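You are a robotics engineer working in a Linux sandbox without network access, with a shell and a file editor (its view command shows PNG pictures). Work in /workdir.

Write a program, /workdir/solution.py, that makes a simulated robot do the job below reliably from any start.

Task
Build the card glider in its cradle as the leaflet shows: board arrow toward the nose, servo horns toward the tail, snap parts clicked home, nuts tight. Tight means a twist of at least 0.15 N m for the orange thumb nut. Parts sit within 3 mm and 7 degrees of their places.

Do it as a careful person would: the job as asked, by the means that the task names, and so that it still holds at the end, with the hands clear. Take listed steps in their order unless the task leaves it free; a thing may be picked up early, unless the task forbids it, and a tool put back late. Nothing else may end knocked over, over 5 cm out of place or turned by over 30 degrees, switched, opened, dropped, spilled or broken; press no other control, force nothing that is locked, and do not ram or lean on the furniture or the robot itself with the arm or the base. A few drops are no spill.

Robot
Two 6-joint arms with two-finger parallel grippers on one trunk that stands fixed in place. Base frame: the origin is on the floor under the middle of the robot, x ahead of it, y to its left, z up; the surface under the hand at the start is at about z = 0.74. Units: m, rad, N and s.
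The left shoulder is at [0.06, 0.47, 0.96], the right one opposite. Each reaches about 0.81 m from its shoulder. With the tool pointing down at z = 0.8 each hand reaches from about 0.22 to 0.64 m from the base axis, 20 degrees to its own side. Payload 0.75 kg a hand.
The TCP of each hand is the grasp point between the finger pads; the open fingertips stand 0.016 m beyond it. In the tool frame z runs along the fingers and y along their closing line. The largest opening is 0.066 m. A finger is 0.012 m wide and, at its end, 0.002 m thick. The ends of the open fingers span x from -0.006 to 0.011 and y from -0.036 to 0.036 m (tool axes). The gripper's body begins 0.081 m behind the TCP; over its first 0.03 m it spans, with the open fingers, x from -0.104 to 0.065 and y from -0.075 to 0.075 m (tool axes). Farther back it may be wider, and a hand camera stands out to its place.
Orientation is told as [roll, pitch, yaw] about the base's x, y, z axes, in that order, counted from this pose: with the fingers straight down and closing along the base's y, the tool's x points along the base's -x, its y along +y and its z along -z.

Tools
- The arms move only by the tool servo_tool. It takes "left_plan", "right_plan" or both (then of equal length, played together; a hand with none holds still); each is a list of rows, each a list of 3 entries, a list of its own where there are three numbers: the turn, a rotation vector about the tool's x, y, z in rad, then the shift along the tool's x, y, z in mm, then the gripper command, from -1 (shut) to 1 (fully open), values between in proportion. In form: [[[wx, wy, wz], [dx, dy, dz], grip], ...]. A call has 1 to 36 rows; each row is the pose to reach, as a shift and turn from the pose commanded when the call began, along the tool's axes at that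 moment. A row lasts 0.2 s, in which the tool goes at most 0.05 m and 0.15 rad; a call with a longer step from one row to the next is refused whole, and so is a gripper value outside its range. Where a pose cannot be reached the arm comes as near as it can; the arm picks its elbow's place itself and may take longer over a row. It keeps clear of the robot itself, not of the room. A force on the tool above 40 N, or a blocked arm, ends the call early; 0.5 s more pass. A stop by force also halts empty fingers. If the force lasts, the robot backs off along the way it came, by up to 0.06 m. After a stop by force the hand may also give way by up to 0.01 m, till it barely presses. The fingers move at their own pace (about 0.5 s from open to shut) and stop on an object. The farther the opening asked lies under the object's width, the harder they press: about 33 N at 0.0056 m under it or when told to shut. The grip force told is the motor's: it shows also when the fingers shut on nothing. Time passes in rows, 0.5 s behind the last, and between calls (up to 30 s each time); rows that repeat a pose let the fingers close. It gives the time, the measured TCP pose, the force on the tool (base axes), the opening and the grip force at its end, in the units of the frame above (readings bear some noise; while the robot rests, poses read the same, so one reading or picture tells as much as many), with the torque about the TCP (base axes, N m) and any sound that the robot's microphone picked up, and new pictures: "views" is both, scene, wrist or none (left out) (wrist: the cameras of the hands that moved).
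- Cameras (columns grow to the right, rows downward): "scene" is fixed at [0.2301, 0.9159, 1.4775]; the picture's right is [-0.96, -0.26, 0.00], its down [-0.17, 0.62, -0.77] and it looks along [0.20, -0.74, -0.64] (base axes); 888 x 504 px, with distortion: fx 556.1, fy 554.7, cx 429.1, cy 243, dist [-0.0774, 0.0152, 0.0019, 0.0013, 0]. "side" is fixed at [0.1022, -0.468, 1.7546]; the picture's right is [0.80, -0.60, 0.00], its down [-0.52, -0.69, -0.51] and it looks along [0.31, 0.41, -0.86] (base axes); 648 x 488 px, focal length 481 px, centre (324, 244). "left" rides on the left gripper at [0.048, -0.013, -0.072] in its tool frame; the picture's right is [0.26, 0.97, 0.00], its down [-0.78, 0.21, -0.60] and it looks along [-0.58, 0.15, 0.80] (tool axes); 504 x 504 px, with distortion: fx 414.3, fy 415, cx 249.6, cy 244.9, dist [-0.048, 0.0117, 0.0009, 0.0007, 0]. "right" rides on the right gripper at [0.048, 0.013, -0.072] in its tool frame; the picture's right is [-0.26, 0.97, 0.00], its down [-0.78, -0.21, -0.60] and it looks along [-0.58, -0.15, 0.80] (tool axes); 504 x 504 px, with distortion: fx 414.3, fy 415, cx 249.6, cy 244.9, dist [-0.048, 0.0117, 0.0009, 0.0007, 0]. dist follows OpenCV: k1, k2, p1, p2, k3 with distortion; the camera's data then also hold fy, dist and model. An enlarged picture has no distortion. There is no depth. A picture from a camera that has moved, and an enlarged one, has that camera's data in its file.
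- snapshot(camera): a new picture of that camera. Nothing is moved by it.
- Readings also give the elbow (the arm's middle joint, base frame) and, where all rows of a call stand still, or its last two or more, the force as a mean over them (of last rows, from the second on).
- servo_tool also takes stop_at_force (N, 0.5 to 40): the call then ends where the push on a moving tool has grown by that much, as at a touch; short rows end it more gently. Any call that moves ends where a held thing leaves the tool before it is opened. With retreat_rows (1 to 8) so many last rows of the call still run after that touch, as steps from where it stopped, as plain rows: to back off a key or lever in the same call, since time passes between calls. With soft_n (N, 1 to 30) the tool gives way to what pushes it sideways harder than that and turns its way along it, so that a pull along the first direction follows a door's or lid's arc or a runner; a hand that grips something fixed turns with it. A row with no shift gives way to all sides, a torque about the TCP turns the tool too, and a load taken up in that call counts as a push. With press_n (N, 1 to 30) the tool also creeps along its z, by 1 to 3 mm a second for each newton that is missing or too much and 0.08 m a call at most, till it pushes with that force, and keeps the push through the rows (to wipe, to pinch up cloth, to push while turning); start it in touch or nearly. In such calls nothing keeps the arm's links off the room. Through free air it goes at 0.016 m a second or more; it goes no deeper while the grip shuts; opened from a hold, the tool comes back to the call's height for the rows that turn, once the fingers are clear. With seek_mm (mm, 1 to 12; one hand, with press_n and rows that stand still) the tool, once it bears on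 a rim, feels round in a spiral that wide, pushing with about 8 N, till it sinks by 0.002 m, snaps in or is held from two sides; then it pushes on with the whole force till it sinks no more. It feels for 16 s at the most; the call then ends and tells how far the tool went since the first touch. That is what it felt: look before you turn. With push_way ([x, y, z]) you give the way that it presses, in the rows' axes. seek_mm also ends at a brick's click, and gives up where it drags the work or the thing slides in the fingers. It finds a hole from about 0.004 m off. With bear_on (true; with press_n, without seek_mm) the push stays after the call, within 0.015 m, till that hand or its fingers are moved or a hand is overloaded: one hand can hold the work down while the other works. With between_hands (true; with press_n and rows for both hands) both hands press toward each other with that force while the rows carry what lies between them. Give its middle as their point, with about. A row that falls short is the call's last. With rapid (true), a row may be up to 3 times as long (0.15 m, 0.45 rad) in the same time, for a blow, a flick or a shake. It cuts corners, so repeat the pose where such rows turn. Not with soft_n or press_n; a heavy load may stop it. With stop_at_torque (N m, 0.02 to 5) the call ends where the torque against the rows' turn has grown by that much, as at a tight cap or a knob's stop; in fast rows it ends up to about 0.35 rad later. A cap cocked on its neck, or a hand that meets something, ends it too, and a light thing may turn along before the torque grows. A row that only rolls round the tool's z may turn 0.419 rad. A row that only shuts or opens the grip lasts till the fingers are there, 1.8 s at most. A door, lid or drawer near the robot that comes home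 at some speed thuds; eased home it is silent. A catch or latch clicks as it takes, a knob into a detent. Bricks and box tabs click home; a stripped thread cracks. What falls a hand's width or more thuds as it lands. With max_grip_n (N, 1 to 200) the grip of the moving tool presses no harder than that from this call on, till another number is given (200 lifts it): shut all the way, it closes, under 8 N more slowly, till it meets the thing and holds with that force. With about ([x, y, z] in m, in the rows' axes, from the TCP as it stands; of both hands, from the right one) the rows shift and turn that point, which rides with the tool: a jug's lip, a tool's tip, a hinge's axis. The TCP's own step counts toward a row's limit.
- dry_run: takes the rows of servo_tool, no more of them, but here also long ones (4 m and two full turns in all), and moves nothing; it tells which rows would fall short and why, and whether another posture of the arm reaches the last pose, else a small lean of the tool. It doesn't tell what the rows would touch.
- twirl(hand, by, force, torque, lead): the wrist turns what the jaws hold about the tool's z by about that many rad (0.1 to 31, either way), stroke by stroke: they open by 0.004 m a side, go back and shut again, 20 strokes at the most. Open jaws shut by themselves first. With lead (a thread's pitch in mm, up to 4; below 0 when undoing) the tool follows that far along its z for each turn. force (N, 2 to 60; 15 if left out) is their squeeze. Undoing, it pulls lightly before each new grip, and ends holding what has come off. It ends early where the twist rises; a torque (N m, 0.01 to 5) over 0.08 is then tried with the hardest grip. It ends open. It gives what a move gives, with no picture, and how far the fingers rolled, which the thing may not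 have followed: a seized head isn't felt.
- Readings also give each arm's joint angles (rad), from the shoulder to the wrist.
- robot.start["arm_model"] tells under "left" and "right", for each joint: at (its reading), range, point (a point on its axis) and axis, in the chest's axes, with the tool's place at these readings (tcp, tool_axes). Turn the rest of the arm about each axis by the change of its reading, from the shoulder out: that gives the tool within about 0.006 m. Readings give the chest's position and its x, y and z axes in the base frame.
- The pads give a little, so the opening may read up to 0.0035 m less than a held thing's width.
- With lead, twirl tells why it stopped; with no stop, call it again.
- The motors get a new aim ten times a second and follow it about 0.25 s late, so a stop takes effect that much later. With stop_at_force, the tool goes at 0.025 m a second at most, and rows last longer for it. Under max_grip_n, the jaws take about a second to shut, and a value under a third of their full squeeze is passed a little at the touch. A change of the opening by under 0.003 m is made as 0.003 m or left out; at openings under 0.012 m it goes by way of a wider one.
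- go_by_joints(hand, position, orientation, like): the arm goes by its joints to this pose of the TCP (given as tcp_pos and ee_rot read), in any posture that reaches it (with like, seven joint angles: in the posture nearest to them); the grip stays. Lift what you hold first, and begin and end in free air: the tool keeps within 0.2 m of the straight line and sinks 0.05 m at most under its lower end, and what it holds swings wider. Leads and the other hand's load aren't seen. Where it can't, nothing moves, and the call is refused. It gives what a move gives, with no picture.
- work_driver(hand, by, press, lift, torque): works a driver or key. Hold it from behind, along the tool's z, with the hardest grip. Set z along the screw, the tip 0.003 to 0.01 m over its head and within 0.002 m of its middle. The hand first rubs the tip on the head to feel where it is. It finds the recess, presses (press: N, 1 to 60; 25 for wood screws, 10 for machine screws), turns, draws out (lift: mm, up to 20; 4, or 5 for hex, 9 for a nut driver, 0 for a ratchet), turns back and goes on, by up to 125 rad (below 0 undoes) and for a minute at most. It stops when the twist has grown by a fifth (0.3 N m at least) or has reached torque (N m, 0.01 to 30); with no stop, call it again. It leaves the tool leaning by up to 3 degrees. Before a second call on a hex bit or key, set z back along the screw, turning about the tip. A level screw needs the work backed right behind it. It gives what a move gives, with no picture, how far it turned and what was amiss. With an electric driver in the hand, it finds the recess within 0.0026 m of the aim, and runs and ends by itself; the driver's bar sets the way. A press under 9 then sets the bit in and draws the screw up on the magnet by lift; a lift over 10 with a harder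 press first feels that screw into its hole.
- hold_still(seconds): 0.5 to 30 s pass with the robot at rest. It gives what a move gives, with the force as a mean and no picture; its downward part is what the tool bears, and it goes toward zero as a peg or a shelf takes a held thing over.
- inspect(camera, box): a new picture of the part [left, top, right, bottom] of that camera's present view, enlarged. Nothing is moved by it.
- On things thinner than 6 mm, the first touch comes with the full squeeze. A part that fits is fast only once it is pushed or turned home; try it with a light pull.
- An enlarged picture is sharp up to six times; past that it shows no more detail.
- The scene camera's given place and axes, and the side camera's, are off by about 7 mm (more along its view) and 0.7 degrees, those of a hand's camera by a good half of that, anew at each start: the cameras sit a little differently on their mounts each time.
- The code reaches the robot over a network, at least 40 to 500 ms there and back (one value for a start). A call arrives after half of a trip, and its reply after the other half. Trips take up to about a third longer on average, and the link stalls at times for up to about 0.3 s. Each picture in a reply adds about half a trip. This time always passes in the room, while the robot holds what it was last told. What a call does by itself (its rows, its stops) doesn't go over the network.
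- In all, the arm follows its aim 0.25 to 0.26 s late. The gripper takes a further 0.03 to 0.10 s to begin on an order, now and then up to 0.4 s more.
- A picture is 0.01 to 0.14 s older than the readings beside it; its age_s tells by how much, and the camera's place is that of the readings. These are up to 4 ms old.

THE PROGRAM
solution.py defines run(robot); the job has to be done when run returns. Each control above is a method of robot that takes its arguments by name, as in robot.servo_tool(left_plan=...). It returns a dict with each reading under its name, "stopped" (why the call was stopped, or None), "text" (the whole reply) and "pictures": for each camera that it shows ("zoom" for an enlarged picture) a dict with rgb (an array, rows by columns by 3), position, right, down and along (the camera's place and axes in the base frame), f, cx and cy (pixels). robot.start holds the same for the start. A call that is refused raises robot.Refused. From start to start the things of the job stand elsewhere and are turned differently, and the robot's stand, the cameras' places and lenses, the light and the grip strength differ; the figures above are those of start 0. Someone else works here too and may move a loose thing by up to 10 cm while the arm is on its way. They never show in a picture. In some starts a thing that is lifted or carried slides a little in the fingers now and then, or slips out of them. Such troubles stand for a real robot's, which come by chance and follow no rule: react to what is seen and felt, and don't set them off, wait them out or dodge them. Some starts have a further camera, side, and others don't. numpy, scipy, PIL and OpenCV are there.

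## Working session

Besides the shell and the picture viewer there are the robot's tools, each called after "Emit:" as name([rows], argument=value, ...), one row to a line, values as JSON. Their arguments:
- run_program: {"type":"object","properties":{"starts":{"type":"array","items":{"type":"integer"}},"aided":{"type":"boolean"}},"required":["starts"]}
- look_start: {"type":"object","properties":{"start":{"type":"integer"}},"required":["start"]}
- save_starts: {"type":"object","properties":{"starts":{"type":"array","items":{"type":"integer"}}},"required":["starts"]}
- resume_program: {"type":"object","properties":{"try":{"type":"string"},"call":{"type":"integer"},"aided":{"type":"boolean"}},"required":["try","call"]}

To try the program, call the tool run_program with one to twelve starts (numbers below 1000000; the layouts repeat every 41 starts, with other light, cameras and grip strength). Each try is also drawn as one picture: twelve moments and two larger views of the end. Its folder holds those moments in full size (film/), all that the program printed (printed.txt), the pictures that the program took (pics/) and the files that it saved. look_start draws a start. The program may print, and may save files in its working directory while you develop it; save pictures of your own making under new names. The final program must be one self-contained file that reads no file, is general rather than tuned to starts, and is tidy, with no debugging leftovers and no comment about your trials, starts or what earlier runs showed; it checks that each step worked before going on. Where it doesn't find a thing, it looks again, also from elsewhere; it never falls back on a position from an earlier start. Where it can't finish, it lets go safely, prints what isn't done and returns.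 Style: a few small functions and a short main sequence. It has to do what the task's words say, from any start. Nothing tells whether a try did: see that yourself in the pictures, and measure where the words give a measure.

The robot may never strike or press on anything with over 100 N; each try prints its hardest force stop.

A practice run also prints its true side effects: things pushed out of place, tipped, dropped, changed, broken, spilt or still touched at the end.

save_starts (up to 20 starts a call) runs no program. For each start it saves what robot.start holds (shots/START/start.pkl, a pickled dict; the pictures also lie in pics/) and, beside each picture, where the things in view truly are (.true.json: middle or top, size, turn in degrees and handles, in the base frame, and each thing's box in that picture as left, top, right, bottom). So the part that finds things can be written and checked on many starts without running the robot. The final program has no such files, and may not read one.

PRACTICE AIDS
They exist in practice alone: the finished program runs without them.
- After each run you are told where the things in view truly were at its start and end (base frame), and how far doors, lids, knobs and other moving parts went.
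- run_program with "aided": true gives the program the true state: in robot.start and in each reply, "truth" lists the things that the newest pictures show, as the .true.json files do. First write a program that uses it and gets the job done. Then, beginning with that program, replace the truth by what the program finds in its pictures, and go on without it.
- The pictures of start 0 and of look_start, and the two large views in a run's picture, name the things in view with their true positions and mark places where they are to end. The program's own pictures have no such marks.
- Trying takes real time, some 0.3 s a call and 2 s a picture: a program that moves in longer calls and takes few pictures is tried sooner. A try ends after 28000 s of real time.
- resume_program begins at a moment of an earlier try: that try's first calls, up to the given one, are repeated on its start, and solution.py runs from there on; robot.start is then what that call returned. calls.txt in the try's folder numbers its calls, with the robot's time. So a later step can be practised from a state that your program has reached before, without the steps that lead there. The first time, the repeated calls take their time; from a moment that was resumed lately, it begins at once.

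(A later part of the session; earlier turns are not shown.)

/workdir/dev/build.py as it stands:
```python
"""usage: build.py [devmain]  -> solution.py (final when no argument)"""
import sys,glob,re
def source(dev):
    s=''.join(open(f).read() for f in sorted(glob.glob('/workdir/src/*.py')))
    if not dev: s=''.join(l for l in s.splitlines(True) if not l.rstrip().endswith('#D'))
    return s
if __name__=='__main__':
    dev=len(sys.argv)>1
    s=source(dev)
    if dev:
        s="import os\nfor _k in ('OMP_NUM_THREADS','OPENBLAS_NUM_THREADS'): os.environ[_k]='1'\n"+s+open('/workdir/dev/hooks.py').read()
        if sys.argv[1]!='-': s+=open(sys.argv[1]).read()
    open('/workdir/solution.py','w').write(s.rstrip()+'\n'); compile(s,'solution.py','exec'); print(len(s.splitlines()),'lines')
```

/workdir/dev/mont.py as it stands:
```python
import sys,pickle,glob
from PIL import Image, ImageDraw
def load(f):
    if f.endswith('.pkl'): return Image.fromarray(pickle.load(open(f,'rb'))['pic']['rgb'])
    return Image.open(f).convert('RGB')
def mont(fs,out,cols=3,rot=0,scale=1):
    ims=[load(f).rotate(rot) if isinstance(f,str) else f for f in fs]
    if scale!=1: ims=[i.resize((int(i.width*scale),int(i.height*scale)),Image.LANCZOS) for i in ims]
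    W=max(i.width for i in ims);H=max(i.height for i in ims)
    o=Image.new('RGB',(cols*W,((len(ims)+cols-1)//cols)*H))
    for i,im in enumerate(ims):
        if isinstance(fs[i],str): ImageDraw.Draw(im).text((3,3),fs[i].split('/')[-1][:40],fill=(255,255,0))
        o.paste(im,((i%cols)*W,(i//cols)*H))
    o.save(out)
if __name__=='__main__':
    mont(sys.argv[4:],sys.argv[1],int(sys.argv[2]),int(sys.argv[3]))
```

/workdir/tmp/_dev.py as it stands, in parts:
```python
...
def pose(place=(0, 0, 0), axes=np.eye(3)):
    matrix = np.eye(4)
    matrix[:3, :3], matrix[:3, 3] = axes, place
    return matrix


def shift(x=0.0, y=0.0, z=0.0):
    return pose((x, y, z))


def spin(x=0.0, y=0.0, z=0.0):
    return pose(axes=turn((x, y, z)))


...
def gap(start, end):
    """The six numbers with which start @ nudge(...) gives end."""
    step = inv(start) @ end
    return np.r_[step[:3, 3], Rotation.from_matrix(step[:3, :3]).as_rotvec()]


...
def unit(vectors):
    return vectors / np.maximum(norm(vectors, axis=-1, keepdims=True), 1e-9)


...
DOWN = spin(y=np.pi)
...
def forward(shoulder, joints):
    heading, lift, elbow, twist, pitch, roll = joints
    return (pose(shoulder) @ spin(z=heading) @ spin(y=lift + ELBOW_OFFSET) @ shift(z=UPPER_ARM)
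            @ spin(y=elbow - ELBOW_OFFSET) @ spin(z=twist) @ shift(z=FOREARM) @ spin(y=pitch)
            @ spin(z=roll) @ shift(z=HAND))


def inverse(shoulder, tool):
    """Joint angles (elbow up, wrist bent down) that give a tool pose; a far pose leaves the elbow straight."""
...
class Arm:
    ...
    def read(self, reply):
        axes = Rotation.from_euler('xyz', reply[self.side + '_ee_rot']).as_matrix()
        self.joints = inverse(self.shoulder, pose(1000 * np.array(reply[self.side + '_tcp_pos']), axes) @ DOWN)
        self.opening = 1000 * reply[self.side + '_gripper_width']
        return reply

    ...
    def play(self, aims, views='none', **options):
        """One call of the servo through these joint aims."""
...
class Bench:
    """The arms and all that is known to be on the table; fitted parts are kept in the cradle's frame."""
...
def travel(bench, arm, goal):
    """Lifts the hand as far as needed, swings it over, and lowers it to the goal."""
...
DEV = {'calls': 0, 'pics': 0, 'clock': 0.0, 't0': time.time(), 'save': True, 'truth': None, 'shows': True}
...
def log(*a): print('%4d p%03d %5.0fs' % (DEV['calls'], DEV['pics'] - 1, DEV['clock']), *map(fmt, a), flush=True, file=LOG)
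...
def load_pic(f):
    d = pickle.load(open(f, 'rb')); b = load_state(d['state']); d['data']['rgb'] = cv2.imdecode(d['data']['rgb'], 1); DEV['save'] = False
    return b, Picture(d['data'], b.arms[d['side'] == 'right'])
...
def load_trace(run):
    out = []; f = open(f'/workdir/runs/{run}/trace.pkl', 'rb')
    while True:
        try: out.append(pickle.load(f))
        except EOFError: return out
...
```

```bash
cd /workdir; cat > tmp/t8.py <<'E'
from env import *
tr=load_trace('012_start3'); sh=np.array([60,470,960.])
np.set_printoptions(precision=2)
def jac(q):
    P=forward(sh,q); J=[]
    for e in np.eye(6)*1e-5:
        Q=forward(sh,q+e); J.append(np.r_[(Q-P)[:3,3]/1000,Rotation.from_matrix(Q[:3,:3]@P[:3,:3].T).as_rotvec()]/1e-5)
    return np.array(J).T
L=[];Tq=[]
f=lambda v,p='%6.1f':' '.join(p%x for x in v)
for t in tr[2:]:
    tau=jac(t['joints']).T@np.r_[t['F'],t['T']]; lag=1000*(t['joints']-t['aims'][-1]); L.append(lag);Tq.append(tau)
    if t['tag']=='stair': print(t['call'],'lag',f(lag),' tau',f(tau,'%6.2f'))
L=np.array(L);Tq=np.array(Tq)
for j in range(6):
    p=np.polyfit(L[:,j],Tq[:,j],1); print(j,p*np.array([1000,1]),np.corrcoef(L[:,j],Tq[:,j])[0,1],'res tau',np.std(Tq[:,j]-np.polyval(p,L[:,j])),'std lag',L[:,j].std(),'tau range',Tq[:,j].min(),Tq[:,j].max())
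E
timeout 100 dev/py tmp/t8.py
```

```text
3 lag   -2.8   -6.2   -4.1   -6.2    2.2   -1.7  tau   0.07  -0.41   1.96  -0.27   1.69  -0.00
4 lag   -1.1   -7.9   -7.9   -8.9    2.9   -0.3  tau  -0.68  -2.57  -2.00   0.16  -0.38   0.00
5 lag   -2.8   -2.9  -11.8   -5.3    2.5   -2.0  tau   0.09  -1.09  -0.14  -0.04   0.25  -0.02
6 lag   -1.7   -2.0  -14.6   -6.1    3.9    1.2  tau  -0.07  -1.34  -0.06   0.04   0.38   0.00
7 lag   -1.0   -1.2  -16.2   -9.3    7.6    3.5  tau  -0.11  -1.07   0.21   0.02   0.53  -0.01
8 lag   -1.3   -3.6  -13.1   -9.3    5.6    3.0  tau  -0.47  -1.69  -1.41   0.10  -0.22   0.04
9 lag   -2.5   -2.0  -10.6   -5.9    7.4    2.5  tau   0.20  -0.23   1.77  -0.22   1.41  -0.02
10 lag   -2.9   -4.6   -9.3   -6.3    4.5    1.5  tau  -0.52  -2.30  -1.99  -0.04  -0.38  -0.03
11 lag   -3.8   -6.4    0.3   -5.6   -4.7    0.4  tau  -0.53  -1.90  -1.97   0.04  -0.57   0.00
12 lag   -4.4   -7.3   -2.6   -4.0   -3.5   -1.0  tau  -0.16  -1.45  -0.63  -0.06   0.13  -0.02
13 lag   -1.3   -4.5   -3.4   -6.4    6.2    0.4  tau   0.60   0.41   3.54  -0.09   2.58   0.01
14 lag   -1.8   -6.3   -3.6   -6.9    4.0   -0.4  tau   0.05  -0.52   1.87  -0.07   1.92   0.01
15 lag   -1.7   -5.0   -4.8   -6.9    2.8   -1.4  tau   0.64  -0.50   1.82  -0.10   1.74  -0.04
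16 lag   -1.7   -4.9   -4.7   -6.8    2.5   -1.5  tau   0.42  -0.31   1.83  -0.14   1.67  -0.03
17 lag   -1.7   -4.8   -4.6   -6.8    2.3   -1.6  tau   0.31  -0.36   1.75  -0.16   1.64  -0.02
18 lag    0.5    2.3   -0.3   -5.0    2.9    0.8  tau   0.40   0.74   1.45  -0.07   0.93  -0.01
19 lag    1.3    9.4    1.7   -1.3    6.8    1.5  tau   0.61   2.01   3.25  -0.08   1.67   0.09
20 lag    2.1   16.3    2.8   -3.5    0.2    0.7  tau  -0.90   0.82  -2.17   0.03  -2.04   0.06
21 lag    2.4   18.9    1.1   -3.2    4.0   -0.2  tau  -0.02   2.68   2.19  -0.28   0.39   0.01
22 lag    2.3   19.8   -1.5   -3.4    5.9    1.3  tau   0.50   2.88   2.31  -0.09   0.40   0.03
23 lag    2.8   20.8    0.6   -4.1    5.4    1.4  tau  -0.27   2.52   0.99  -0.14  -0.46   0.05
24 lag    3.2   23.3   -4.3   -6.8    6.6    2.4  tau  -0.58   1.54  -2.17   0.14  -2.39   0.05
25 lag    3.7   25.5   -3.8   -6.2    8.1    3.0  tau  -0.20   2.82   0.43  -0.15  -1.11  -0.01
26 lag    1.3   22.6   -1.0   -4.2    3.0   -3.8  tau  -0.58   0.47  -3.64   0.05  -3.08  -0.03
27 lag    0.2   23.8    0.7   -3.7    3.1   -2.7  tau  -0.29   2.47  -0.71  -0.23  -1.92  -0.03
28 lag    1.2   22.9    0.4   -6.2    3.0   -1.6  tau  -0.83   1.27  -2.24   0.01  -2.31   0.02
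29 lag    1.7   24.5    0.6   -5.9    3.5   -0.6  tau  -0.24   3.23   1.60  -0.31  -0.36  -0.01
30 lag    2.5   24.0   -1.5   -7.3    3.3    5.2  tau  -0.73   1.26  -2.50   0.04  -2.54   0.01
31 lag    2.9   26.4   -1.6   -6.8    5.3    5.9  tau  -0.56   2.27  -0.37  -0.14  -1.54   0.02
32 lag    2.3   24.6    1.5   -3.9    2.6    3.2  tau  -0.55   1.78  -1.80  -0.16  -2.17   0.01
33 lag    2.4   23.1    3.1   -4.1    0.5    3.3  tau  -0.90   1.37  -1.89  -0.30  -2.10   0.00
34 lag    2.5   23.0    2.2   -4.2    1.4    3.7  tau  -0.06   1.58  -1.68  -0.00  -1.98  -0.02
0 [-0.2  -0.19] -0.0009172996708275546 res tau 0.5190921123259299 std lag 2.400631362407796 tau range -1.6112634799200656 1.192193569802538
1 [85.71 -0.21] 0.6664196780711088 res tau 1.22162543933849 std lag 12.740392728112639 tau range -2.7212512399330646 3.684614374572628
2 [171.01   0.15] 0.4186564230059857 res tau 2.2416082777139574 std lag 6.042902872049319 tau range -5.213235731316688 4.443224912856229
3 [24.78  0.04] 0.33022610906765476 res tau 0.17861889897605368 std lag 2.5216335122099647 tau range -0.5454692599234171 0.39832923193025566
4 [75.78 -0.74] 0.16174900131112946 res tau 1.8254818450864576 std lag 3.9482645009841435 tau range -4.275746527435131 3.5335641053213505
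5 [ 1.59 -0.01] 0.1469231449329291 res tau 0.030878990932523373 std lag 2.88692880263123 tau range -0.08972505419712835 0.09348355515371708
```

```bash
cd /workdir; cat > dev/m_j2.py <<'E'
def run(robot):
    b = Bench(robot); arm = b.arms[0]
    travel(b, arm, shift(420, 90, 900) @ spin(z=0.5) @ spin(y=-0.25) @ DOWN)
    def step(d, n=1, tail=0):
        P = forward(arm.shoulder, arm.aim)
        aims = [inverse(arm.shoulder, pose(np.array(d) * (i + 1) / n) @ P) if norm(d) else arm.aim for i in range(n)]
        arm.play(aims + aims[-1:] * tail)
    way = unit(np.array([1.0, 1.0, -1.0]))
    DEV['tag'] = 'zero1'
    for i in range(5): step((0, 0, 0))
    DEV['tag'] = 'zero10'
    for i in range(4): step((0, 0, 0), 10)
    for s in (0.01, 0.05, 0.15, 0.4, 1.0):
        DEV['tag'] = 's%.2f' % s
        for i in range(10): step(way * s)
    for s, n in ((0.5, 15), (2, 10)):
        DEV['tag'] = 'm%.1f/%d' % (s, n)
        for i in range(8): step(way * s, n)
    DEV['tag'] = 'tail'
    for i in range(8): step(way * 1.0, 1, 8)
    DEV['tag'] = 'gbj'
    for i in range(10):
        P = pose(way * 0.7) @ forward(arm.shoulder, arm.aim); arm.aim = inverse(arm.shoulder, P); R = P @ inv(DOWN)
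        arm.read(b.robot.go_by_joints(hand='left', position=(R[:3, 3] / 1000).tolist(), orientation=Rotation.from_matrix(R[:3, :3]).as_euler('xyz').tolist()))
        log('gbj', (forward(arm.shoulder, arm.joints) - P)[:3, 3], 1000 * (arm.joints - arm.aim))
    print(DEV['last']['text'])
    print({k: v for k, v in DEV['last'].items() if k not in ('text', 'pictures', 'truth')})
E
python dev/build.py dev/m_j2.py
```

```text
1293 lines
```

Emit:
run_program(starts=[3], aided=true)

```text
start 3: the program ran to its end; ended at 138 s after 95 calls; force stops 0; side effects: none; picture: runs/013_start3/film.png
truly, at the start (base frame, m): glider battery middle [0.625, -0.277, 0.751], turned 135.0 degrees; glider receiver middle [0.578, 0.198, 0.75], turned -148.0 degrees; card tailplane middle [0.351, 0.562, 0.745], turned 87.0 degrees; glider servo middle [0.34, 0.169, 0.757], turned 27.0 degrees; glider servo middle [0.341, 0.279, 0.757], turned -120.0 degrees; glider servo middle [0.58, 0.141, 0.757], turned 19.0 degrees; glider servo middle [0.366, 0.391, 0.757], turned -67.0 degrees; left card wing middle [0.563, -0.056, 0.745], turned -13.0 degrees; right card wing middle [0.423, -0.201, 0.745], turned -6.0 degrees; glider control board middle [0.549, 0.312, 0.745], turned -152.0 degrees; glider tail boom middle [0.524, 0.444, 0.754], turned 133.0 degrees; card tail fin middle [0.261, 0.382, 0.745], turned -71.0 degrees; glider nose middle [0.364, -0.393, 0.752], turned 158.0 degrees; clear glider hatch middle [0.682, 0.473, 0.751], turned -110.0 degrees; orange thumb nut middle [0.477, -0.342, 0.749], turned 85.0 degrees; orange thumb nut middle [0.547, -0.309, 0.749], turned 143.0 degrees
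truly, at the end (base frame, m): glider battery middle [0.625, -0.277, 0.751], turned 135.0 degrees; glider receiver middle [0.578, 0.198, 0.75], turned -148.0 degrees; card tailplane middle [0.351, 0.562, 0.745], turned 87.0 degrees; glider servo middle [0.34, 0.169, 0.757], turned 27.0 degrees; glider servo middle [0.341, 0.279, 0.757], turned -120.0 degrees; glider servo middle [0.58, 0.141, 0.757], turned 19.0 degrees; glider servo middle [0.366, 0.391, 0.757], turned -67.0 degrees; left card wing middle [0.563, -0.056, 0.745], turned -13.0 degrees; right card wing middle [0.423, -0.201, 0.745], turned -6.0 degrees; glider control board middle [0.549, 0.312, 0.745], turned -152.0 degrees; glider tail boom middle [0.524, 0.444, 0.754], turned 133.0 degrees; card tail fin middle [0.261, 0.382, 0.745], turned -71.0 degrees; glider nose middle [0.364, -0.393, 0.752], turned 158.0 degrees; clear glider hatch middle [0.682, 0.473, 0.751], turned -110.0 degrees; orange thumb nut middle [0.477, -0.342, 0.749], turned 85.0 degrees; orange thumb nut middle [0.547, -0.309, 0.749], turned 143.0 degrees
clock: 138.2
left_tcp_pos: [0.4504, 0.1186, 0.8656]
left_ee_rot: [-0.003, -0.248, 0.508]
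left_force: [1.0, -1.1, 4.3]
left_ft_torque: [0.18, 0.26, 0.12]
left_gripper_width: 0.066
left_gripper_force: 0.0
left_joint angles: [0.824, 0.651, 0.0, 1.271, -0.26, 1.169, 1.426]
left_elbow: [0.216, 0.3018, 1.1619]
right_tcp_pos: [0.2961, -0.5192, 1.0006]
right_ee_rot: [0.012, -0.017, 0.002]
right_force: [0.2, 0.3, 0.0]
right_ft_torque: [0.02, -0.04, 0.04]
right_gripper_width: 0.066
right_gripper_force: 0.0
right_joint angles: [-0.22, -0.379, 0.0, 2.154, 0.016, 1.354, -0.225]
right_elbow: [0.006, -0.4581, 1.261]
chest position: [-0.0, -0.0001, 0.96]
chest axes: [[1.0, 0.0, 0.0], [0.0, 1.0, 0.0], [0.0, 0.0, 1.0]]
{'stopped': None, 'clock': 138.2, 'left_tcp_pos': [0.4504, 0.1186, 0.8656], 'left_ee_rot': [-0.003, -0.248, 0.508], 'left_force': [1.0, -1.1, 4.3], 'left_ft_torque': [0.18, 0.26, 0.12], 'left_gripper_width': 0.066, 'left_gripper_force': 0.0, 'left_joint angles': [0.824, 0.651, 0.0, 1.271, -0.26, 1.169, 1.426], 'left_elbow': [0.216, 0.3018, 1.1619], 'right_tcp_pos': [0.2961, -0.5192, 1.0006], 'right_ee_rot': [0.012, -0.017, 0.002], 'right_force': [0.2, 0.3, 0.0], 'right_ft_torque': [0.02, -0.04, 0.04], 'right_gripper_width': 0.066, 'right_gripper_force': 0.0, 'right_joint angles': [-0.22, -0.379, 0.0, 2.154, 0.016, 1.354, -0.225], 'right_elbow': [0.006, -0.4581, 1.261], 'chest position': [-0.0, -0.0001, 0.96], 'chest axes': [[1.0, 0.0, 0.0], [0.0, 1.0, 0.0], [0.0, 0.0, 1.0]]}
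```

```bash
cd /workdir; cat > tmp/t8.py <<'E'
from env import *
tr=load_trace(sys.argv[1]); sh=np.array([60,470,960.])
f=lambda v,p='%5.1f':' '.join(p%x for x in v)
for t in tr[2:]:
    A=forward(sh,t['aims'][-1]); M=forward(sh,t['joints'])
    print('%-7s'%t['tag'],'mv',f(1000*(t['joints']-t['before'])),'| lag',f(1000*(t['joints']-t['aims'][-1])),'| dP',f((M-A)[:3,3]),'| F',f(t['F']))
E
timeout 100 dev/py tmp/t8.py 013_start3; grep gbj runs/013_start3/log.txt
```

```text
zero1   mv  -0.4  -0.1   0.3   1.1  -0.2  -0.7 | lag  -0.5  -7.5   3.4  -9.3   5.2   7.2 | dP  -2.5   0.1   2.4 | F  -7.3   9.6   1.7
zero1   mv   0.0   0.5  -0.9  -0.0   0.4   0.1 | lag  -0.4  -6.9   2.5  -9.3   5.6   7.4 | dP  -2.4  -0.0   2.4 | F  -7.1   8.2   1.6
zero1   mv   0.0   0.7  -1.2  -0.0   0.8  -0.8 | lag  -0.4  -6.2   1.2  -9.3   6.3   6.6 | dP  -2.3  -0.1   2.4 | F  -5.6   6.9   1.2
zero1   mv   0.2   0.3  -0.2   0.0  -0.1   0.1 | lag  -0.3  -5.9   1.0  -9.3   6.2   6.7 | dP  -2.2  -0.1   2.3 | F  -6.7   7.5   1.3
zero1   mv  -0.1   0.3  -0.5  -0.0   0.2  -0.1 | lag  -0.4  -5.6   0.5  -9.3   6.4   6.6 | dP  -2.2  -0.2   2.3 | F  -6.6   7.2   0.5
zero10  mv   0.2  -0.3   0.9  -0.2  -2.6   0.1 | lag  -0.2  -5.9   1.4  -9.5   3.8   6.7 | dP  -2.0  -0.4   2.2 | F  -5.2   6.2   1.3
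zero10  mv  -0.1   0.9  -1.3  -0.0   0.4   0.0 | lag  -0.3  -5.0   0.1  -9.5   4.2   6.7 | dP  -1.9  -0.6   2.1 | F  -5.4   5.6   0.9
zero10  mv   0.0   0.6  -0.8  -0.0   0.1   0.1 | lag  -0.2  -4.4  -0.6  -9.5   4.3   6.8 | dP  -1.8  -0.7   2.0 | F  -4.2   4.8   1.7
zero10  mv   0.2   0.2   0.3  -0.0  -0.8   1.0 | lag  -0.1  -4.1  -0.4  -9.5   3.5   7.8 | dP  -1.7  -0.7   1.8 | F  -3.1   4.7   1.4
s0.01   mv   0.0   0.5  -0.9  -0.0   0.4   0.1 | lag  -0.0  -3.6  -1.3  -9.5   3.9   7.9 | dP  -1.6  -0.8   1.8 | F  -3.1   4.3   1.7
s0.01   mv   0.0   0.1   0.2   0.0  -0.3  -0.1 | lag  -0.1  -3.5  -1.2  -9.5   3.7   7.8 | dP  -1.6  -0.8   1.7 | F  -2.7   4.5   0.3
s0.01   mv   0.0   0.0   0.0   0.0   0.0   0.0 | lag  -0.1  -3.5  -1.2  -9.5   3.7   7.8 | dP  -1.6  -0.8   1.7 | F  -3.8   3.8   1.7
s0.01   mv   0.0   0.1   0.2   0.0  -0.3  -0.1 | lag  -0.1  -3.4  -1.0  -9.5   3.5   7.8 | dP  -1.6  -0.8   1.6 | F  -3.3   4.9   1.4
s0.01   mv   0.0   0.0   0.0   0.0   0.0   0.0 | lag  -0.1  -3.4  -1.0  -9.5   3.5   7.7 | dP  -1.6  -0.8   1.6 | F  -2.4   3.3   1.0
s0.01   mv   0.9   1.0  -1.4  -0.1   0.2   1.0 | lag   0.8  -2.5  -2.4  -9.6   3.7   8.7 | dP  -1.1  -0.7   1.5 | F  -2.4   2.9   1.2
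s0.01   mv   0.0   0.0   0.0   0.0   0.0   0.0 | lag   0.7  -2.5  -2.4  -9.6   3.7   8.7 | dP  -1.1  -0.8   1.6 | F  -2.9   3.7   0.9
s0.01   mv  -0.1   0.4  -0.3   0.0  -0.0  -0.1 | lag   0.6  -2.1  -2.8  -9.6   3.7   8.6 | dP  -1.1  -0.9   1.5 | F  -2.5   3.4   2.3
s0.01   mv   0.0   0.0   0.0   0.0   0.0   0.0 | lag   0.6  -2.1  -2.8  -9.6   3.8   8.5 | dP  -1.1  -0.9   1.5 | F  -3.0   3.0   1.0
s0.01   mv   0.0   0.1   0.2   0.0  -0.3  -0.1 | lag   0.6  -2.0  -2.7  -9.5   3.5   8.5 | dP  -1.1  -0.9   1.4 | F  -2.3   4.1   1.8
s0.05   mv   0.2   0.2  -0.4  -0.0   0.1   0.2 | lag   0.6  -1.8  -3.2  -9.6   3.8   8.6 | dP  -1.0  -0.9   1.4 | F  -2.5   3.7   1.3
s0.05   mv   0.0   0.0   0.0   0.0   0.0   0.0 | lag   0.6  -1.8  -3.2  -9.6   3.9   8.6 | dP  -1.1  -0.9   1.4 | F  -2.0   2.1   0.5
s0.05   mv   0.0   0.1   0.2   0.0  -0.3  -0.1 | lag   0.5  -1.7  -3.1  -9.6   3.7   8.4 | dP  -1.1  -1.0   1.4 | F  -2.2   2.8   0.2
s0.05   mv   0.0   0.0   0.0   0.0   0.0   0.0 | lag   0.4  -1.7  -3.2  -9.6   3.8   8.4 | dP  -1.1  -1.0   1.4 | F  -1.6   3.1   0.4
s0.05   mv   0.0   0.1   0.2   0.0  -0.3  -0.1 | lag   0.3  -1.6  -3.1  -9.5   3.7   8.3 | dP  -1.2  -1.0   1.3 | F  -2.2   2.8   0.5
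s0.05   mv   0.0   0.0   0.0   0.0   0.0   0.0 | lag   0.3  -1.6  -3.2  -9.6   3.8   8.2 | dP  -1.2  -1.0   1.3 | F  -2.8   1.5   1.3
s0.05   mv   0.0   0.1   0.2   0.0  -0.3  -0.1 | lag   0.2  -1.5  -3.1  -9.5   3.6   8.1 | dP  -1.2  -1.1   1.3 | F  -1.2   2.8   1.0
s0.05   mv   0.0   0.0   0.0   0.0   0.0   0.0 | lag   0.1  -1.6  -3.2  -9.5   3.7   8.0 | dP  -1.2  -1.1   1.3 | F  -2.0   2.9   1.9
s0.05   mv  -0.5  -0.6   1.4   0.1  -0.7  -0.7 | lag  -0.4  -2.2  -1.9  -9.5   3.2   7.3 | dP  -1.6  -1.1   1.2 | F  -1.9   2.4   0.9
s0.05   mv   0.2   0.2  -0.4  -0.0   0.1   0.2 | lag  -0.4  -1.9  -2.4  -9.5   3.4   7.5 | dP  -1.5  -1.2   1.3 | F  -2.3   1.8   1.0
s0.15   mv   0.0   0.0   0.0   0.0   0.0   0.0 | lag  -0.6  -2.0  -2.6  -9.5   3.7   7.3 | dP  -1.6  -1.2   1.3 | F  -1.2   2.7   0.4
s0.15   mv  -0.1   1.6  -2.5   0.1   2.9   0.0 | lag  -1.0  -0.4  -5.3  -9.4   6.9   7.2 | dP  -1.7  -1.3   1.3 | F  -2.9   2.6   0.3
s0.15   mv   0.0   0.0   0.0   0.0   0.0   0.0 | lag  -1.2  -0.5  -5.5  -9.4   7.3   7.0 | dP  -1.8  -1.4   1.4 | F  -4.8   5.7  -0.5
s0.15   mv   0.0  -1.2   2.1  -0.1  -2.9  -0.2 | lag  -1.4  -1.7  -3.7  -9.5   4.7   6.7 | dP  -1.8  -1.6   1.5 | F  -2.0   4.1   1.3
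s0.15   mv   0.2   0.3  -0.2   0.0  -0.1   0.1 | lag  -1.5  -1.4  -4.2  -9.6   4.9   6.7 | dP  -1.8  -1.7   1.5 | F  -3.7   3.6   1.1
s0.15   mv   0.0   0.0   0.0   0.0   0.0   0.0 | lag  -1.8  -1.4  -4.4  -9.6   5.2   6.5 | dP  -1.9  -1.8   1.6 | F  -3.3   4.0   2.5
s0.15   mv   0.0   0.1   0.2   0.0  -0.3  -0.1 | lag  -2.0  -1.4  -4.5  -9.6   5.3   6.3 | dP  -2.0  -1.9   1.6 | F  -2.5   4.1   0.9
s0.15   mv   0.4   0.4  -0.6  -0.0   0.4  -0.5 | lag  -1.8  -1.0  -5.3  -9.6   6.0   5.6 | dP  -1.9  -1.9   1.7 | F  -4.3   5.5   0.5
s0.15   mv   0.2   0.2  -0.4  -0.0   0.1   0.2 | lag  -1.9  -0.8  -6.0  -9.6   6.5   5.7 | dP  -1.9  -1.9   1.7 | F  -3.9   5.5   0.8
s0.15   mv   0.0   0.1   0.2   0.0  -0.3  -0.1 | lag  -2.1  -0.8  -6.0  -9.6   6.5   5.4 | dP  -2.0  -2.0   1.7 | F  -4.7   4.3   1.0
s0.40   mv  -0.0   1.8  -2.8   2.1   1.8  -0.4 | lag  -2.8   0.9  -9.5  -7.5   9.2   4.6 | dP  -1.7  -2.3   2.0 | F   0.8  -3.5   2.0
s0.40   mv   0.3   0.0   0.3   0.0  -0.4   0.2 | lag  -3.2   0.8  -9.8  -7.6   9.7   4.4 | dP  -1.8  -2.4   2.1 | F   2.2  -2.5   1.6
s0.40   mv   0.9  -0.4   1.4  -0.3  -4.7  -1.2 | lag  -2.9   0.3  -9.0  -7.9   5.8   2.7 | dP  -1.5  -2.8   2.1 | F   1.5  -2.5   2.9
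s0.40   mv   0.7  -0.2   1.1   0.0  -1.0   0.4 | lag  -2.9   0.0  -8.5  -7.9   5.7   2.7 | dP  -1.5  -2.7   2.1 | F  -0.9   1.2   2.2
s0.40   mv   0.1   1.0  -1.7   0.0   1.7   0.3 | lag  -3.4   0.9 -10.9  -7.9   8.3   2.6 | dP  -1.6  -3.0   2.4 | F  -1.4   1.4   2.3
s0.40   mv   0.1  -0.2   0.7   0.0  -0.5  -0.0 | lag  -3.9   0.6 -10.8  -7.9   8.6   2.1 | dP  -1.9  -3.1   2.5 | F  -1.2   2.3   0.8
s0.40   mv   0.0   0.1   0.2   0.0  -0.3  -0.1 | lag  -4.6   0.6 -11.3  -7.9   9.2   1.6 | dP  -2.1  -3.3   2.6 | F  -2.3   1.7   2.3
s0.40   mv   0.5  -0.2   0.0  -0.0   0.0   0.6 | lag  -4.7   0.3 -11.9  -8.0  10.1   1.8 | dP  -2.1  -3.4   3.0 | F  -0.5   0.3   2.6
s0.40   mv   0.8   0.4  -0.4  -0.0  -0.2   0.8 | lag  -4.4   0.6 -12.9  -8.0  10.7   2.2 | dP  -1.9  -3.4   3.1 | F  -0.3   0.8   3.4
s0.40   mv   1.2  -0.3   1.3   0.0  -1.2   0.9 | lag  -3.9   0.2 -12.3  -8.0  10.4   2.7 | dP  -1.8  -3.1   3.1 | F  -1.0  -0.1   3.0
s1.00   mv   0.5   0.5   0.5  -0.3  -4.1   0.3 | lag  -5.0   0.4 -13.3  -8.4   8.4   2.0 | dP  -1.9  -4.1   3.3 | F   0.0  -1.3   3.5
s1.00   mv   3.4   0.6  -1.5   0.0   2.0   3.5 | lag  -3.1   0.8 -16.3  -8.5  12.5   4.4 | dP  -1.1  -3.4   4.0 | F  -4.6   5.5   2.2
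s1.00   mv   1.3  -1.4   2.8  -0.3  -5.2  -1.0 | lag  -3.5  -0.9 -15.0  -8.9   9.4   2.4 | dP  -1.1  -3.9   4.5 | F  -1.8   0.5   4.6
s1.00   mv   1.6   1.7  -2.4  -0.1   0.2   1.7 | lag  -3.4   0.6 -18.9  -9.1  11.8   3.0 | dP  -0.8  -4.2   4.8 | F   1.8  -3.8   4.1
s1.00   mv   2.2  -0.2   2.2  -0.1  -3.9  -0.3 | lag  -2.8   0.1 -18.2  -9.2  10.0   1.7 | dP  -0.5  -4.2   4.9 | F   2.1  -2.6   4.0
s1.00   mv   1.7   0.7   0.5   0.0  -1.5   1.3 | lag  -2.8   0.5 -19.1  -9.3  10.5   2.0 | dP  -0.3  -4.3   5.0 | F   0.5  -3.3   5.0
s1.00   mv   2.2   0.1   6.6   0.8  -3.6   2.2 | lag  -2.2   0.3 -13.9  -8.6   9.1   3.1 | dP  -0.7  -3.2   3.6 | F   2.9  -4.0   3.5
s1.00   mv   1.4  -0.1   0.8   0.0  -1.0   1.2 | lag  -2.4  -0.1 -14.6  -8.7  10.1   3.2 | dP  -0.8  -3.3   4.0 | F  -2.8   2.2   3.6
s1.00   mv   1.7  -0.2   0.4  -0.4  -4.1  -0.2 | lag  -2.2  -0.6 -15.6  -9.2   8.1   1.9 | dP  -0.4  -3.8   4.5 | F  -0.3   0.6   4.5
s1.00   mv   0.1  -0.1   0.8   0.1  -0.8  -0.1 | lag  -3.7  -1.1 -16.2  -9.3   9.4   0.8 | dP  -1.0  -4.3   4.9 | F  -1.0   0.3   3.0
m0.5/15 mv   1.6   2.6   3.7   0.8  -2.9   1.7 | lag  -2.9   1.3 -13.2  -8.5   7.5   1.9 | dP  -0.9  -3.5   2.8 | F   2.9  -2.8   3.1
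m0.5/15 mv   2.0   0.4   1.8  -1.8  -0.3   2.0 | lag  -1.7   1.5 -12.1 -10.3   8.2   3.4 | dP  -1.0  -2.9   2.3 | F  -1.2   1.4   1.7
m0.5/15 mv  -0.1   0.8   0.3   0.1  -1.0  -0.4 | lag  -2.6   2.2 -12.5 -10.2   8.2   2.4 | dP  -1.3  -3.3   2.1 | F   0.8   0.2   2.8
m0.5/15 mv   0.8   0.3   0.9   0.1  -1.3   0.5 | lag  -2.6   2.2 -12.3 -10.2   7.9   2.4 | dP  -1.3  -3.3   2.0 | F  -5.7   5.8   1.5
m0.5/15 mv  -0.1   1.1  -1.0   0.0  -0.1  -0.1 | lag  -3.5   3.2 -13.9 -10.3   8.8   1.7 | dP  -1.5  -3.7   2.0 | F  -2.1   1.1   1.4
m0.5/15 mv   1.5  -0.1   4.7   0.4  -4.3   2.2 | lag  -2.7   2.9  -9.9  -9.9   5.5   3.4 | dP  -1.5  -3.1   0.9 | F   0.7  -2.0   2.2
m0.5/15 mv   1.1  -0.3   1.9   0.1  -1.8   0.6 | lag  -2.5   2.5  -8.7  -9.9   4.7   3.5 | dP  -1.5  -2.9   0.8 | F  -5.4   4.3   1.1
m0.5/15 mv   0.3   1.0  -1.8  -0.1   0.7   0.5 | lag  -2.9   3.3 -11.2 -10.0   6.4   3.5 | dP  -1.5  -3.3   1.1 | F  -2.3   3.1   2.2
m2.0/10 mv   2.9   0.6   1.1  -0.0  -2.8   0.5 | lag  -3.2   3.1 -12.7 -10.2   7.7   1.8 | dP  -1.4  -3.6   1.7 | F  -0.4   1.4   2.4
m2.0/10 mv   1.7   1.1   1.2   0.4  -0.6   1.0 | lag  -4.6   3.3 -14.1 -10.0  11.2   0.7 | dP  -2.1  -3.8   1.9 | F  -0.8  -0.2   2.8
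m2.0/10 mv   4.2   0.1   0.9  -0.3  -3.9   4.0 | lag  -3.6   2.6 -15.8 -10.6  11.2   2.4 | dP  -1.4  -3.9   2.8 | F   0.9  -2.7   2.1
m2.0/10 mv   2.3   0.4   6.9   0.5  -8.1   2.3 | lag  -4.4   2.2 -11.4 -10.3   7.2   2.6 | dP  -2.0  -3.9   1.7 | F  -3.1   1.8   2.4
m2.0/10 mv   3.9   0.4   1.2   1.3  -1.1   1.0 | lag  -3.7   1.6 -12.6  -9.2  10.0   1.4 | dP  -1.6  -3.4   2.4 | F   0.3  -0.7   1.8
m2.0/10 mv   3.1   0.8  -0.6  -1.6  -3.8   3.4 | lag  -3.9   1.5 -15.5 -11.0  10.2   2.6 | dP  -1.4  -4.2   3.2 | F  -2.0   3.2   2.1
m2.0/10 mv   3.9   0.5   6.1   0.4  -7.3   2.1 | lag  -3.1   1.0 -11.7 -10.8   6.8   2.5 | dP  -1.3  -3.7   2.4 | F  -1.1   0.4   3.4
m2.0/10 mv   2.0  -0.0   4.9   0.5  -4.2   0.7 | lag  -4.2   0.0  -9.1 -10.5   6.5   1.0 | dP  -2.1  -3.7   2.2 | F  -2.1   0.3   2.5
tail    mv   1.1   0.9  -0.2  -0.1  -1.9   0.9 | lag  -4.7   0.4 -10.4 -10.7   6.5   0.8 | dP  -2.1  -4.1   2.3 | F   0.0  -0.7   3.7
tail    mv   3.7  -0.4   3.1   0.1  -3.5   2.9 | lag  -2.6  -0.4  -8.4 -10.7   5.0   2.6 | dP  -1.5  -3.2   2.2 | F   3.1  -3.4   2.9
tail    mv   1.6   1.1   3.0   0.6  -2.3   0.3 | lag  -2.7   0.1  -6.5 -10.2   4.6   1.8 | dP  -1.7  -2.8   1.4 | F   2.7  -4.1   3.0
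tail    mv   0.7   0.9  -0.3   0.2   0.7   2.4 | lag  -3.6   0.5  -7.9 -10.0   7.3   3.1 | dP  -2.1  -3.0   1.6 | F  -0.9  -0.3   1.9
tail    mv   1.0   0.3   0.9   0.0  -1.9  -1.2 | lag  -4.2   0.2  -8.0 -10.1   7.3   0.7 | dP  -2.3  -3.2   1.7 | F  -0.2  -0.4   2.2
tail    mv   3.1   0.2   0.6  -0.2  -2.1   4.8 | lag  -2.7  -0.1  -8.4 -10.4   7.1   4.4 | dP  -1.7  -2.8   2.0 | F  -4.5   4.9   1.8
tail    mv   0.2   1.1  -0.9   0.0  -0.2   0.1 | lag  -4.1   0.4 -10.3 -10.5   8.9   3.4 | dP  -2.0  -3.5   2.3 | F  -4.0   2.6   2.0
tail    mv   2.8   1.1   0.1  -0.1  -2.4   0.5 | lag  -2.9   1.0 -11.2 -10.6   8.4   2.8 | dP  -1.4  -3.3   2.3 | F   0.3  -0.4   3.2
  86 p-01   131s gbj [-2.72 -1.08 -3.32] [-3.30 4.03 3.27 | -316.79 -58.77 67.71]
  87 p-01   132s gbj [-3.22 -0.98 -3.82] [-3.90 3.21 6.51 | -300.42 -183.98 -4.63]
  88 p-01   132s gbj [-2.73 -0.48 -4.51] [-2.56 4.14 7.29 | -290.37 -283.29 -12.10]
  89 p-01   133s gbj [-3.13 -0.79 -4.51] [-3.54 3.98 7.57 | -286.94 -276.06 -69.38]
  90 p-01   134s gbj [-2.74 -0.19 -4.6 ] [-2.32 4.52 6.94 | -276.57 -202.90 -114.96]
  91 p-01   135s gbj [-2.94 -0.5  -4.6 ] [-2.92 4.14 7.60 | -281.67 -267.17 -150.16]
  92 p-01   136s gbj [-3.35 -0.7  -4.4 ] [-3.87 4.14 6.89 | -274.77 -157.23 -195.08]
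  93 p-01   137s gbj [-2.55 -0.11 -4.19] [-1.89 3.90 6.61 | -286.33 -184.55 -184.14]
  94 p-01   137s gbj [-2.65 -0.31 -4.09] [-2.31 4.05 5.96 | -288.01 -151.25 -199.76]
  95 p-01   138s gbj [-2.96 -0.41 -4.08] [-2.88 3.60 6.77 | -284.01 -162.70 -237.70]
```

```bash
cd /workdir; cat > tmp/t8.py <<'E'
from env import *
tr=load_trace(sys.argv[1]); sh=np.array([60,470,960.])
f=lambda v,p='%5.1f':' '.join(p%x for x in v)
rq=lambda q: np.array([-q[0],q[1],q[3],-q[4],q[5],-q[6]])
for p,t in zip(tr[39:],tr[40:]):
    print('%-7s'%t['tag'],'daim',f(1000*(t['aims'][-1]-t['was'])),'| dq',f(1000*(rq(t['q'])-rq(p['q'])),'%3.0f'),'| lagq',f(1000*(rq(t['q'])-t['aims'][-1])),'| Fr %5.1f'%((t['F'][0]-t['F'][1])*.707))
import glob
for fn in sorted(glob.glob('runs/011_start3/rec/p0[23]*.pkl'))[:12]:
    b,pic=load_pic(fn); d=pickle.load(open(fn,'rb'))['data']; a=pic.arm
    C=pose(1000*np.array(d['position']),Rotation.from_matrix(np.array([d['right'],d['down'],d['along']]).T).as_matrix())
    g=gap(forward(a.shoulder,a.joints)@a.seat,C); print(a.side,f(g[:3],'%5.2f'),f(1000*g[3:]),d['position'],d['along'])
E
timeout 100 dev/py tmp/t8.py 013_start3
```

```text
s0.15   daim   0.2   0.0   0.2   0.0  -0.3   0.2 | dq   0   0   0   0   0   0 | lagq  -2.7   1.8  -8.7 -10.6   8.7   6.1 | Fr  -6.4
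s0.40   daim   0.6   0.1   0.6   0.0  -0.9   0.4 | dq   0   0   0   0  -1   0 | lagq  -3.3   1.7  -9.3 -10.7   8.6   5.7 | Fr   3.0
s0.40   daim   0.6   0.1   0.6   0.0  -0.9   0.4 | dq   2   0   0   0   0   0 | lagq  -1.9   1.6 -10.0 -10.7   9.4   5.3 | Fr   3.3
s0.40   daim   0.6   0.1   0.6   0.0  -0.9   0.4 | dq   0   0   0   0  -4   0 | lagq  -2.6   1.5 -10.6 -10.7   6.3   4.9 | Fr   2.8
s0.40   daim   0.6   0.1   0.6   0.0  -0.9   0.4 | dq   0   0   0   0   0   0 | lagq  -3.2   1.4 -11.2 -10.8   7.1   4.5 | Fr  -1.5
s0.40   daim   0.6   0.1   0.6   0.0  -0.9   0.4 | dq   0   0   0   2   0   0 | lagq  -3.8   1.3 -11.9  -8.8   8.0   4.0 | Fr  -2.0
s0.40   daim   0.6   0.1   0.6   0.0  -0.9   0.4 | dq   0   1   0   0   0   0 | lagq  -4.4   2.2 -12.5  -8.8   8.8   3.6 | Fr  -2.5
s0.40   daim   0.6   0.1   0.6   0.0  -0.9   0.4 | dq   2   0   0   0   0   0 | lagq  -3.1   2.1 -13.1  -8.9   9.7   3.2 | Fr  -2.8
s0.40   daim   0.6   0.1   0.6   0.0  -0.9   0.4 | dq   0   0   0   0   0   1 | lagq  -3.7   2.0 -13.7  -8.9  10.6   3.8 | Fr  -0.6
s0.40   daim   0.6   0.1   0.6   0.0  -0.9   0.4 | dq   0   0   0   0  -2   0 | lagq  -4.3   1.9 -14.3  -9.0   9.4   3.3 | Fr  -0.8
s0.40   daim   0.6   0.1   0.6   0.0  -0.9   0.4 | dq   2   0   1   0   0   2 | lagq  -3.0   1.8 -13.9  -9.0  10.3   4.9 | Fr  -0.6
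s1.00   daim   1.6   0.3   1.5   0.1  -2.1   1.1 | dq   0   0   0   0  -3   0 | lagq  -4.6   1.5 -15.5  -9.1   9.4   3.9 | Fr   0.9
s1.00   daim   1.6   0.3   1.5   0.1  -2.1   1.1 | dq   3   0   0   0   0   2 | lagq  -3.1   1.3 -17.0  -9.2  11.5   4.8 | Fr  -7.1
s1.00   daim   1.6   0.3   1.5   0.1  -2.1   1.1 | dq   2   0   0   0  -2   2 | lagq  -2.7   1.0 -18.5  -9.3  11.6   5.7 | Fr  -1.6
s1.00   daim   1.6   0.3   1.5   0.1  -2.1   1.1 | dq   2   0   0   0  -2   0 | lagq  -2.3   0.7 -19.9  -9.4  11.7   4.7 | Fr   4.0
s1.00   daim   1.6   0.3   1.5   0.1  -2.1   1.1 | dq   1   2   2   0  -3   0 | lagq  -2.9   2.4 -19.4  -9.5  10.8   3.6 | Fr   3.3
s1.00   daim   1.6   0.3   1.5   0.1  -2.1   1.1 | dq   2   0   0   0  -2   1 | lagq  -2.5   2.1 -20.9  -9.6  10.9   3.5 | Fr   2.7
s1.00   daim   1.6   0.3   1.4   0.1  -2.1   1.1 | dq   2   0   7   0  -3   2 | lagq  -2.0   1.8 -15.3  -9.7  10.0   4.5 | Fr   4.9
s1.00   daim   1.6   0.3   1.4   0.1  -2.1   1.1 | dq   2   0   0   0   0   2 | lagq  -1.6   1.4 -16.7  -9.8  12.1   5.4 | Fr  -3.5
s1.00   daim   1.6   0.3   1.4   0.1  -2.1   1.1 | dq   1   0   0   0  -4   0 | lagq  -2.2   1.1 -18.1  -9.9  10.2   4.3 | Fr  -0.6
s1.00   daim   1.6   0.3   1.4   0.1  -2.1   1.1 | dq   0   0   0   0  -2   0 | lagq  -3.8   0.7 -19.5  -9.9  10.2   3.2 | Fr  -0.9
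m0.5/15 daim   0.8   0.2   0.7   0.0  -1.0   0.5 | dq   2   2   7   0  -5   2 | lagq  -2.6   2.6 -13.2 -10.0   6.3   4.7 | Fr   4.0
m0.5/15 daim   0.8   0.2   0.7   0.0  -1.0   0.5 | dq   2   0   2   0   0   0 | lagq  -1.4   2.4 -11.9 -10.0   7.3   4.2 | Fr  -1.8
m0.5/15 daim   0.8   0.2   0.7   0.0  -1.0   0.5 | dq   0   0   0   0  -2   0 | lagq  -2.2   2.2 -12.6 -10.1   6.3   3.6 | Fr   0.4
m0.5/15 daim   0.8   0.2   0.7   0.0  -1.0   0.5 | dq   0   2   0   0   0   1 | lagq  -3.0   4.0 -13.3 -10.1   7.4   4.1 | Fr  -8.1
m0.5/15 daim   0.8   0.2   0.7   0.0  -1.0   0.5 | dq   0   0   0   0  -1   0 | lagq  -3.8   3.9 -14.0 -10.2   7.4   3.6 | Fr  -2.3
m0.5/15 daim   0.8   0.2   0.7   0.0  -1.0   0.5 | dq   2   0   3   0  -2   0 | lagq  -2.6   3.7 -11.6 -10.2   6.4   3.0 | Fr   1.9
m0.5/15 daim   0.8   0.2   0.7   0.0  -1.0   0.5 | dq   1   1   0   0   0   0 | lagq  -2.3   4.5 -12.3 -10.3   7.4   2.5 | Fr  -6.9
m0.5/15 daim   0.8   0.2   0.7   0.0  -1.0   0.5 | dq   0   0   0   0  -2   2 | lagq  -3.1   4.3 -13.0 -10.3   6.5   3.9 | Fr  -3.8
m2.0/10 daim   3.2   0.8   2.6   0.2  -4.1   2.2 | dq   2   0   0   0  -2   2 | lagq  -4.3   3.5 -15.6 -10.5   8.6   3.8 | Fr  -1.3
m2.0/10 daim   3.2   0.8   2.6   0.2  -4.1   2.2 | dq   4   2   4   0  -3   0 | lagq  -3.5   4.7 -14.2 -10.7   9.6   1.6 | Fr  -0.4
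m2.0/10 daim   3.2   0.8   2.5   0.2  -4.0   2.2 | dq   3   0   0   0  -2   5 | lagq  -3.7   3.9 -16.7 -10.9  11.7   4.4 | Fr   2.5
m2.0/10 daim   3.2   0.9   2.5   0.2  -4.0   2.2 | dq   2   0   7   0  -9   0 | lagq  -4.8   3.0 -12.2 -11.1   6.7   2.2 | Fr  -3.5
m2.0/10 daim   3.2   0.9   2.4   0.2  -4.0   2.2 | dq   5   2   0   0   0   4 | lagq  -3.0   4.1 -14.6 -11.3  10.7   4.0 | Fr   0.7
m2.0/10 daim   3.2   0.9   2.4   0.2  -4.0   2.2 | dq   2   0   0   0  -5   1 | lagq  -4.2   3.2 -17.0 -11.5   9.7   2.8 | Fr  -3.7
m2.0/10 daim   3.2   1.0   2.3   0.2  -4.0   2.2 | dq   5   0   5   0  -5   4 | lagq  -2.4   2.2 -14.3 -11.7   8.6   4.6 | Fr  -1.1
m2.0/10 daim   3.2   1.0   2.3   0.2  -3.9   2.2 | dq   2   2   5   0  -3   0 | lagq  -3.6   3.2 -11.6 -11.9   9.6   2.4 | Fr  -1.7
tail    daim   1.6   0.5   1.1   0.1  -2.0   1.1 | dq   0   0   0   0  -4   2 | lagq  -5.2   2.7 -12.7 -12.0   7.5   3.3 | Fr   0.5
tail    daim   1.6   0.5   1.1   0.1  -2.0   1.1 | dq   5   0   2   0  -3   1 | lagq  -1.8   2.2 -11.8 -12.0   6.5   3.1 | Fr   4.6
tail    daim   1.6   0.5   1.1   0.1  -1.9   1.1 | dq   0   0   5   0  -4   2 | lagq  -3.4   1.7  -7.8 -12.1   4.4   4.0 | Fr   4.8
tail    daim   1.6   0.5   1.1   0.1  -1.9   1.1 | dq   2   0   0   2   0   0 | lagq  -3.0   1.1  -8.9 -10.2   6.4   2.9 | Fr  -0.4
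tail    daim   1.6   0.5   1.1   0.1  -1.9   1.1 | dq   0   1   0   0  -2   2 | lagq  -4.5   1.6 -10.0 -10.3   6.3   3.8 | Fr   0.1
tail    daim   1.6   0.5   1.0   0.1  -1.9   1.1 | dq   3   0   0   0   0   2 | lagq  -3.1   1.0 -11.0 -10.4   8.2   4.7 | Fr  -6.6
tail    daim   1.6   0.6   1.0   0.1  -1.9   1.1 | dq   0   0   0   0  -1   0 | lagq  -4.7   0.5 -12.1 -10.5   9.2   3.6 | Fr  -4.7
tail    daim   1.6   0.6   1.0   0.1  -1.9   1.1 | dq   4   2   2   0  -2   1 | lagq  -2.3   1.9 -11.1 -10.6   9.1   3.4 | Fr   0.5
right  0.40 -0.68 -0.27   1.5   1.1   1.7 [ 0.23 -0.33  1.12] [ 0.25  0.24 -0.94]
left -0.58 -0.73 -0.90  -1.7   3.3   2.3 [0.58 0.31 0.91] [-0.38  0.27 -0.89]
left -0.56 -0.95 -0.94  -2.9   3.3   2.1 [0.58 0.3  0.86] [-0.39  0.27 -0.88]
left -0.63 -1.33 -0.68  -2.7   4.1   1.6 [0.58 0.3  0.88] [-0.37  0.29 -0.88]
left  0.23 -1.24 -0.72  -3.3   1.6   0.4 [0.5  0.08 0.9 ] [-0.49 -0.2  -0.85]
left  0.29 -1.02 -0.99  -3.6   1.3   1.5 [0.5  0.08 0.88] [-0.51 -0.18 -0.84]
left  0.47 -1.17 -0.90  -3.0   1.7   2.1 [0.5  0.08 0.88] [-0.5  -0.2  -0.84]
left  0.09 -1.33 -0.81  -2.8   1.2   1.9 [0.5  0.08 0.88] [-0.51 -0.19 -0.84]
left  0.29 -1.04 -1.03  -2.8   1.4   0.3 [0.49 0.08 0.88] [-0.52 -0.19 -0.83]
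left  0.09 -1.21 -0.94  -4.3   1.6   0.3 [0.5  0.08 0.88] [-0.49 -0.2  -0.85]
left  0.21 -1.26 -0.74  -3.4   2.5   1.9 [0.49 0.08 0.89] [-0.53 -0.17 -0.83]
left -0.89 -0.96 -0.72  -3.0   3.3   1.5 [0.6  0.21 0.9 ] [-0.41  0.28 -0.87]
```

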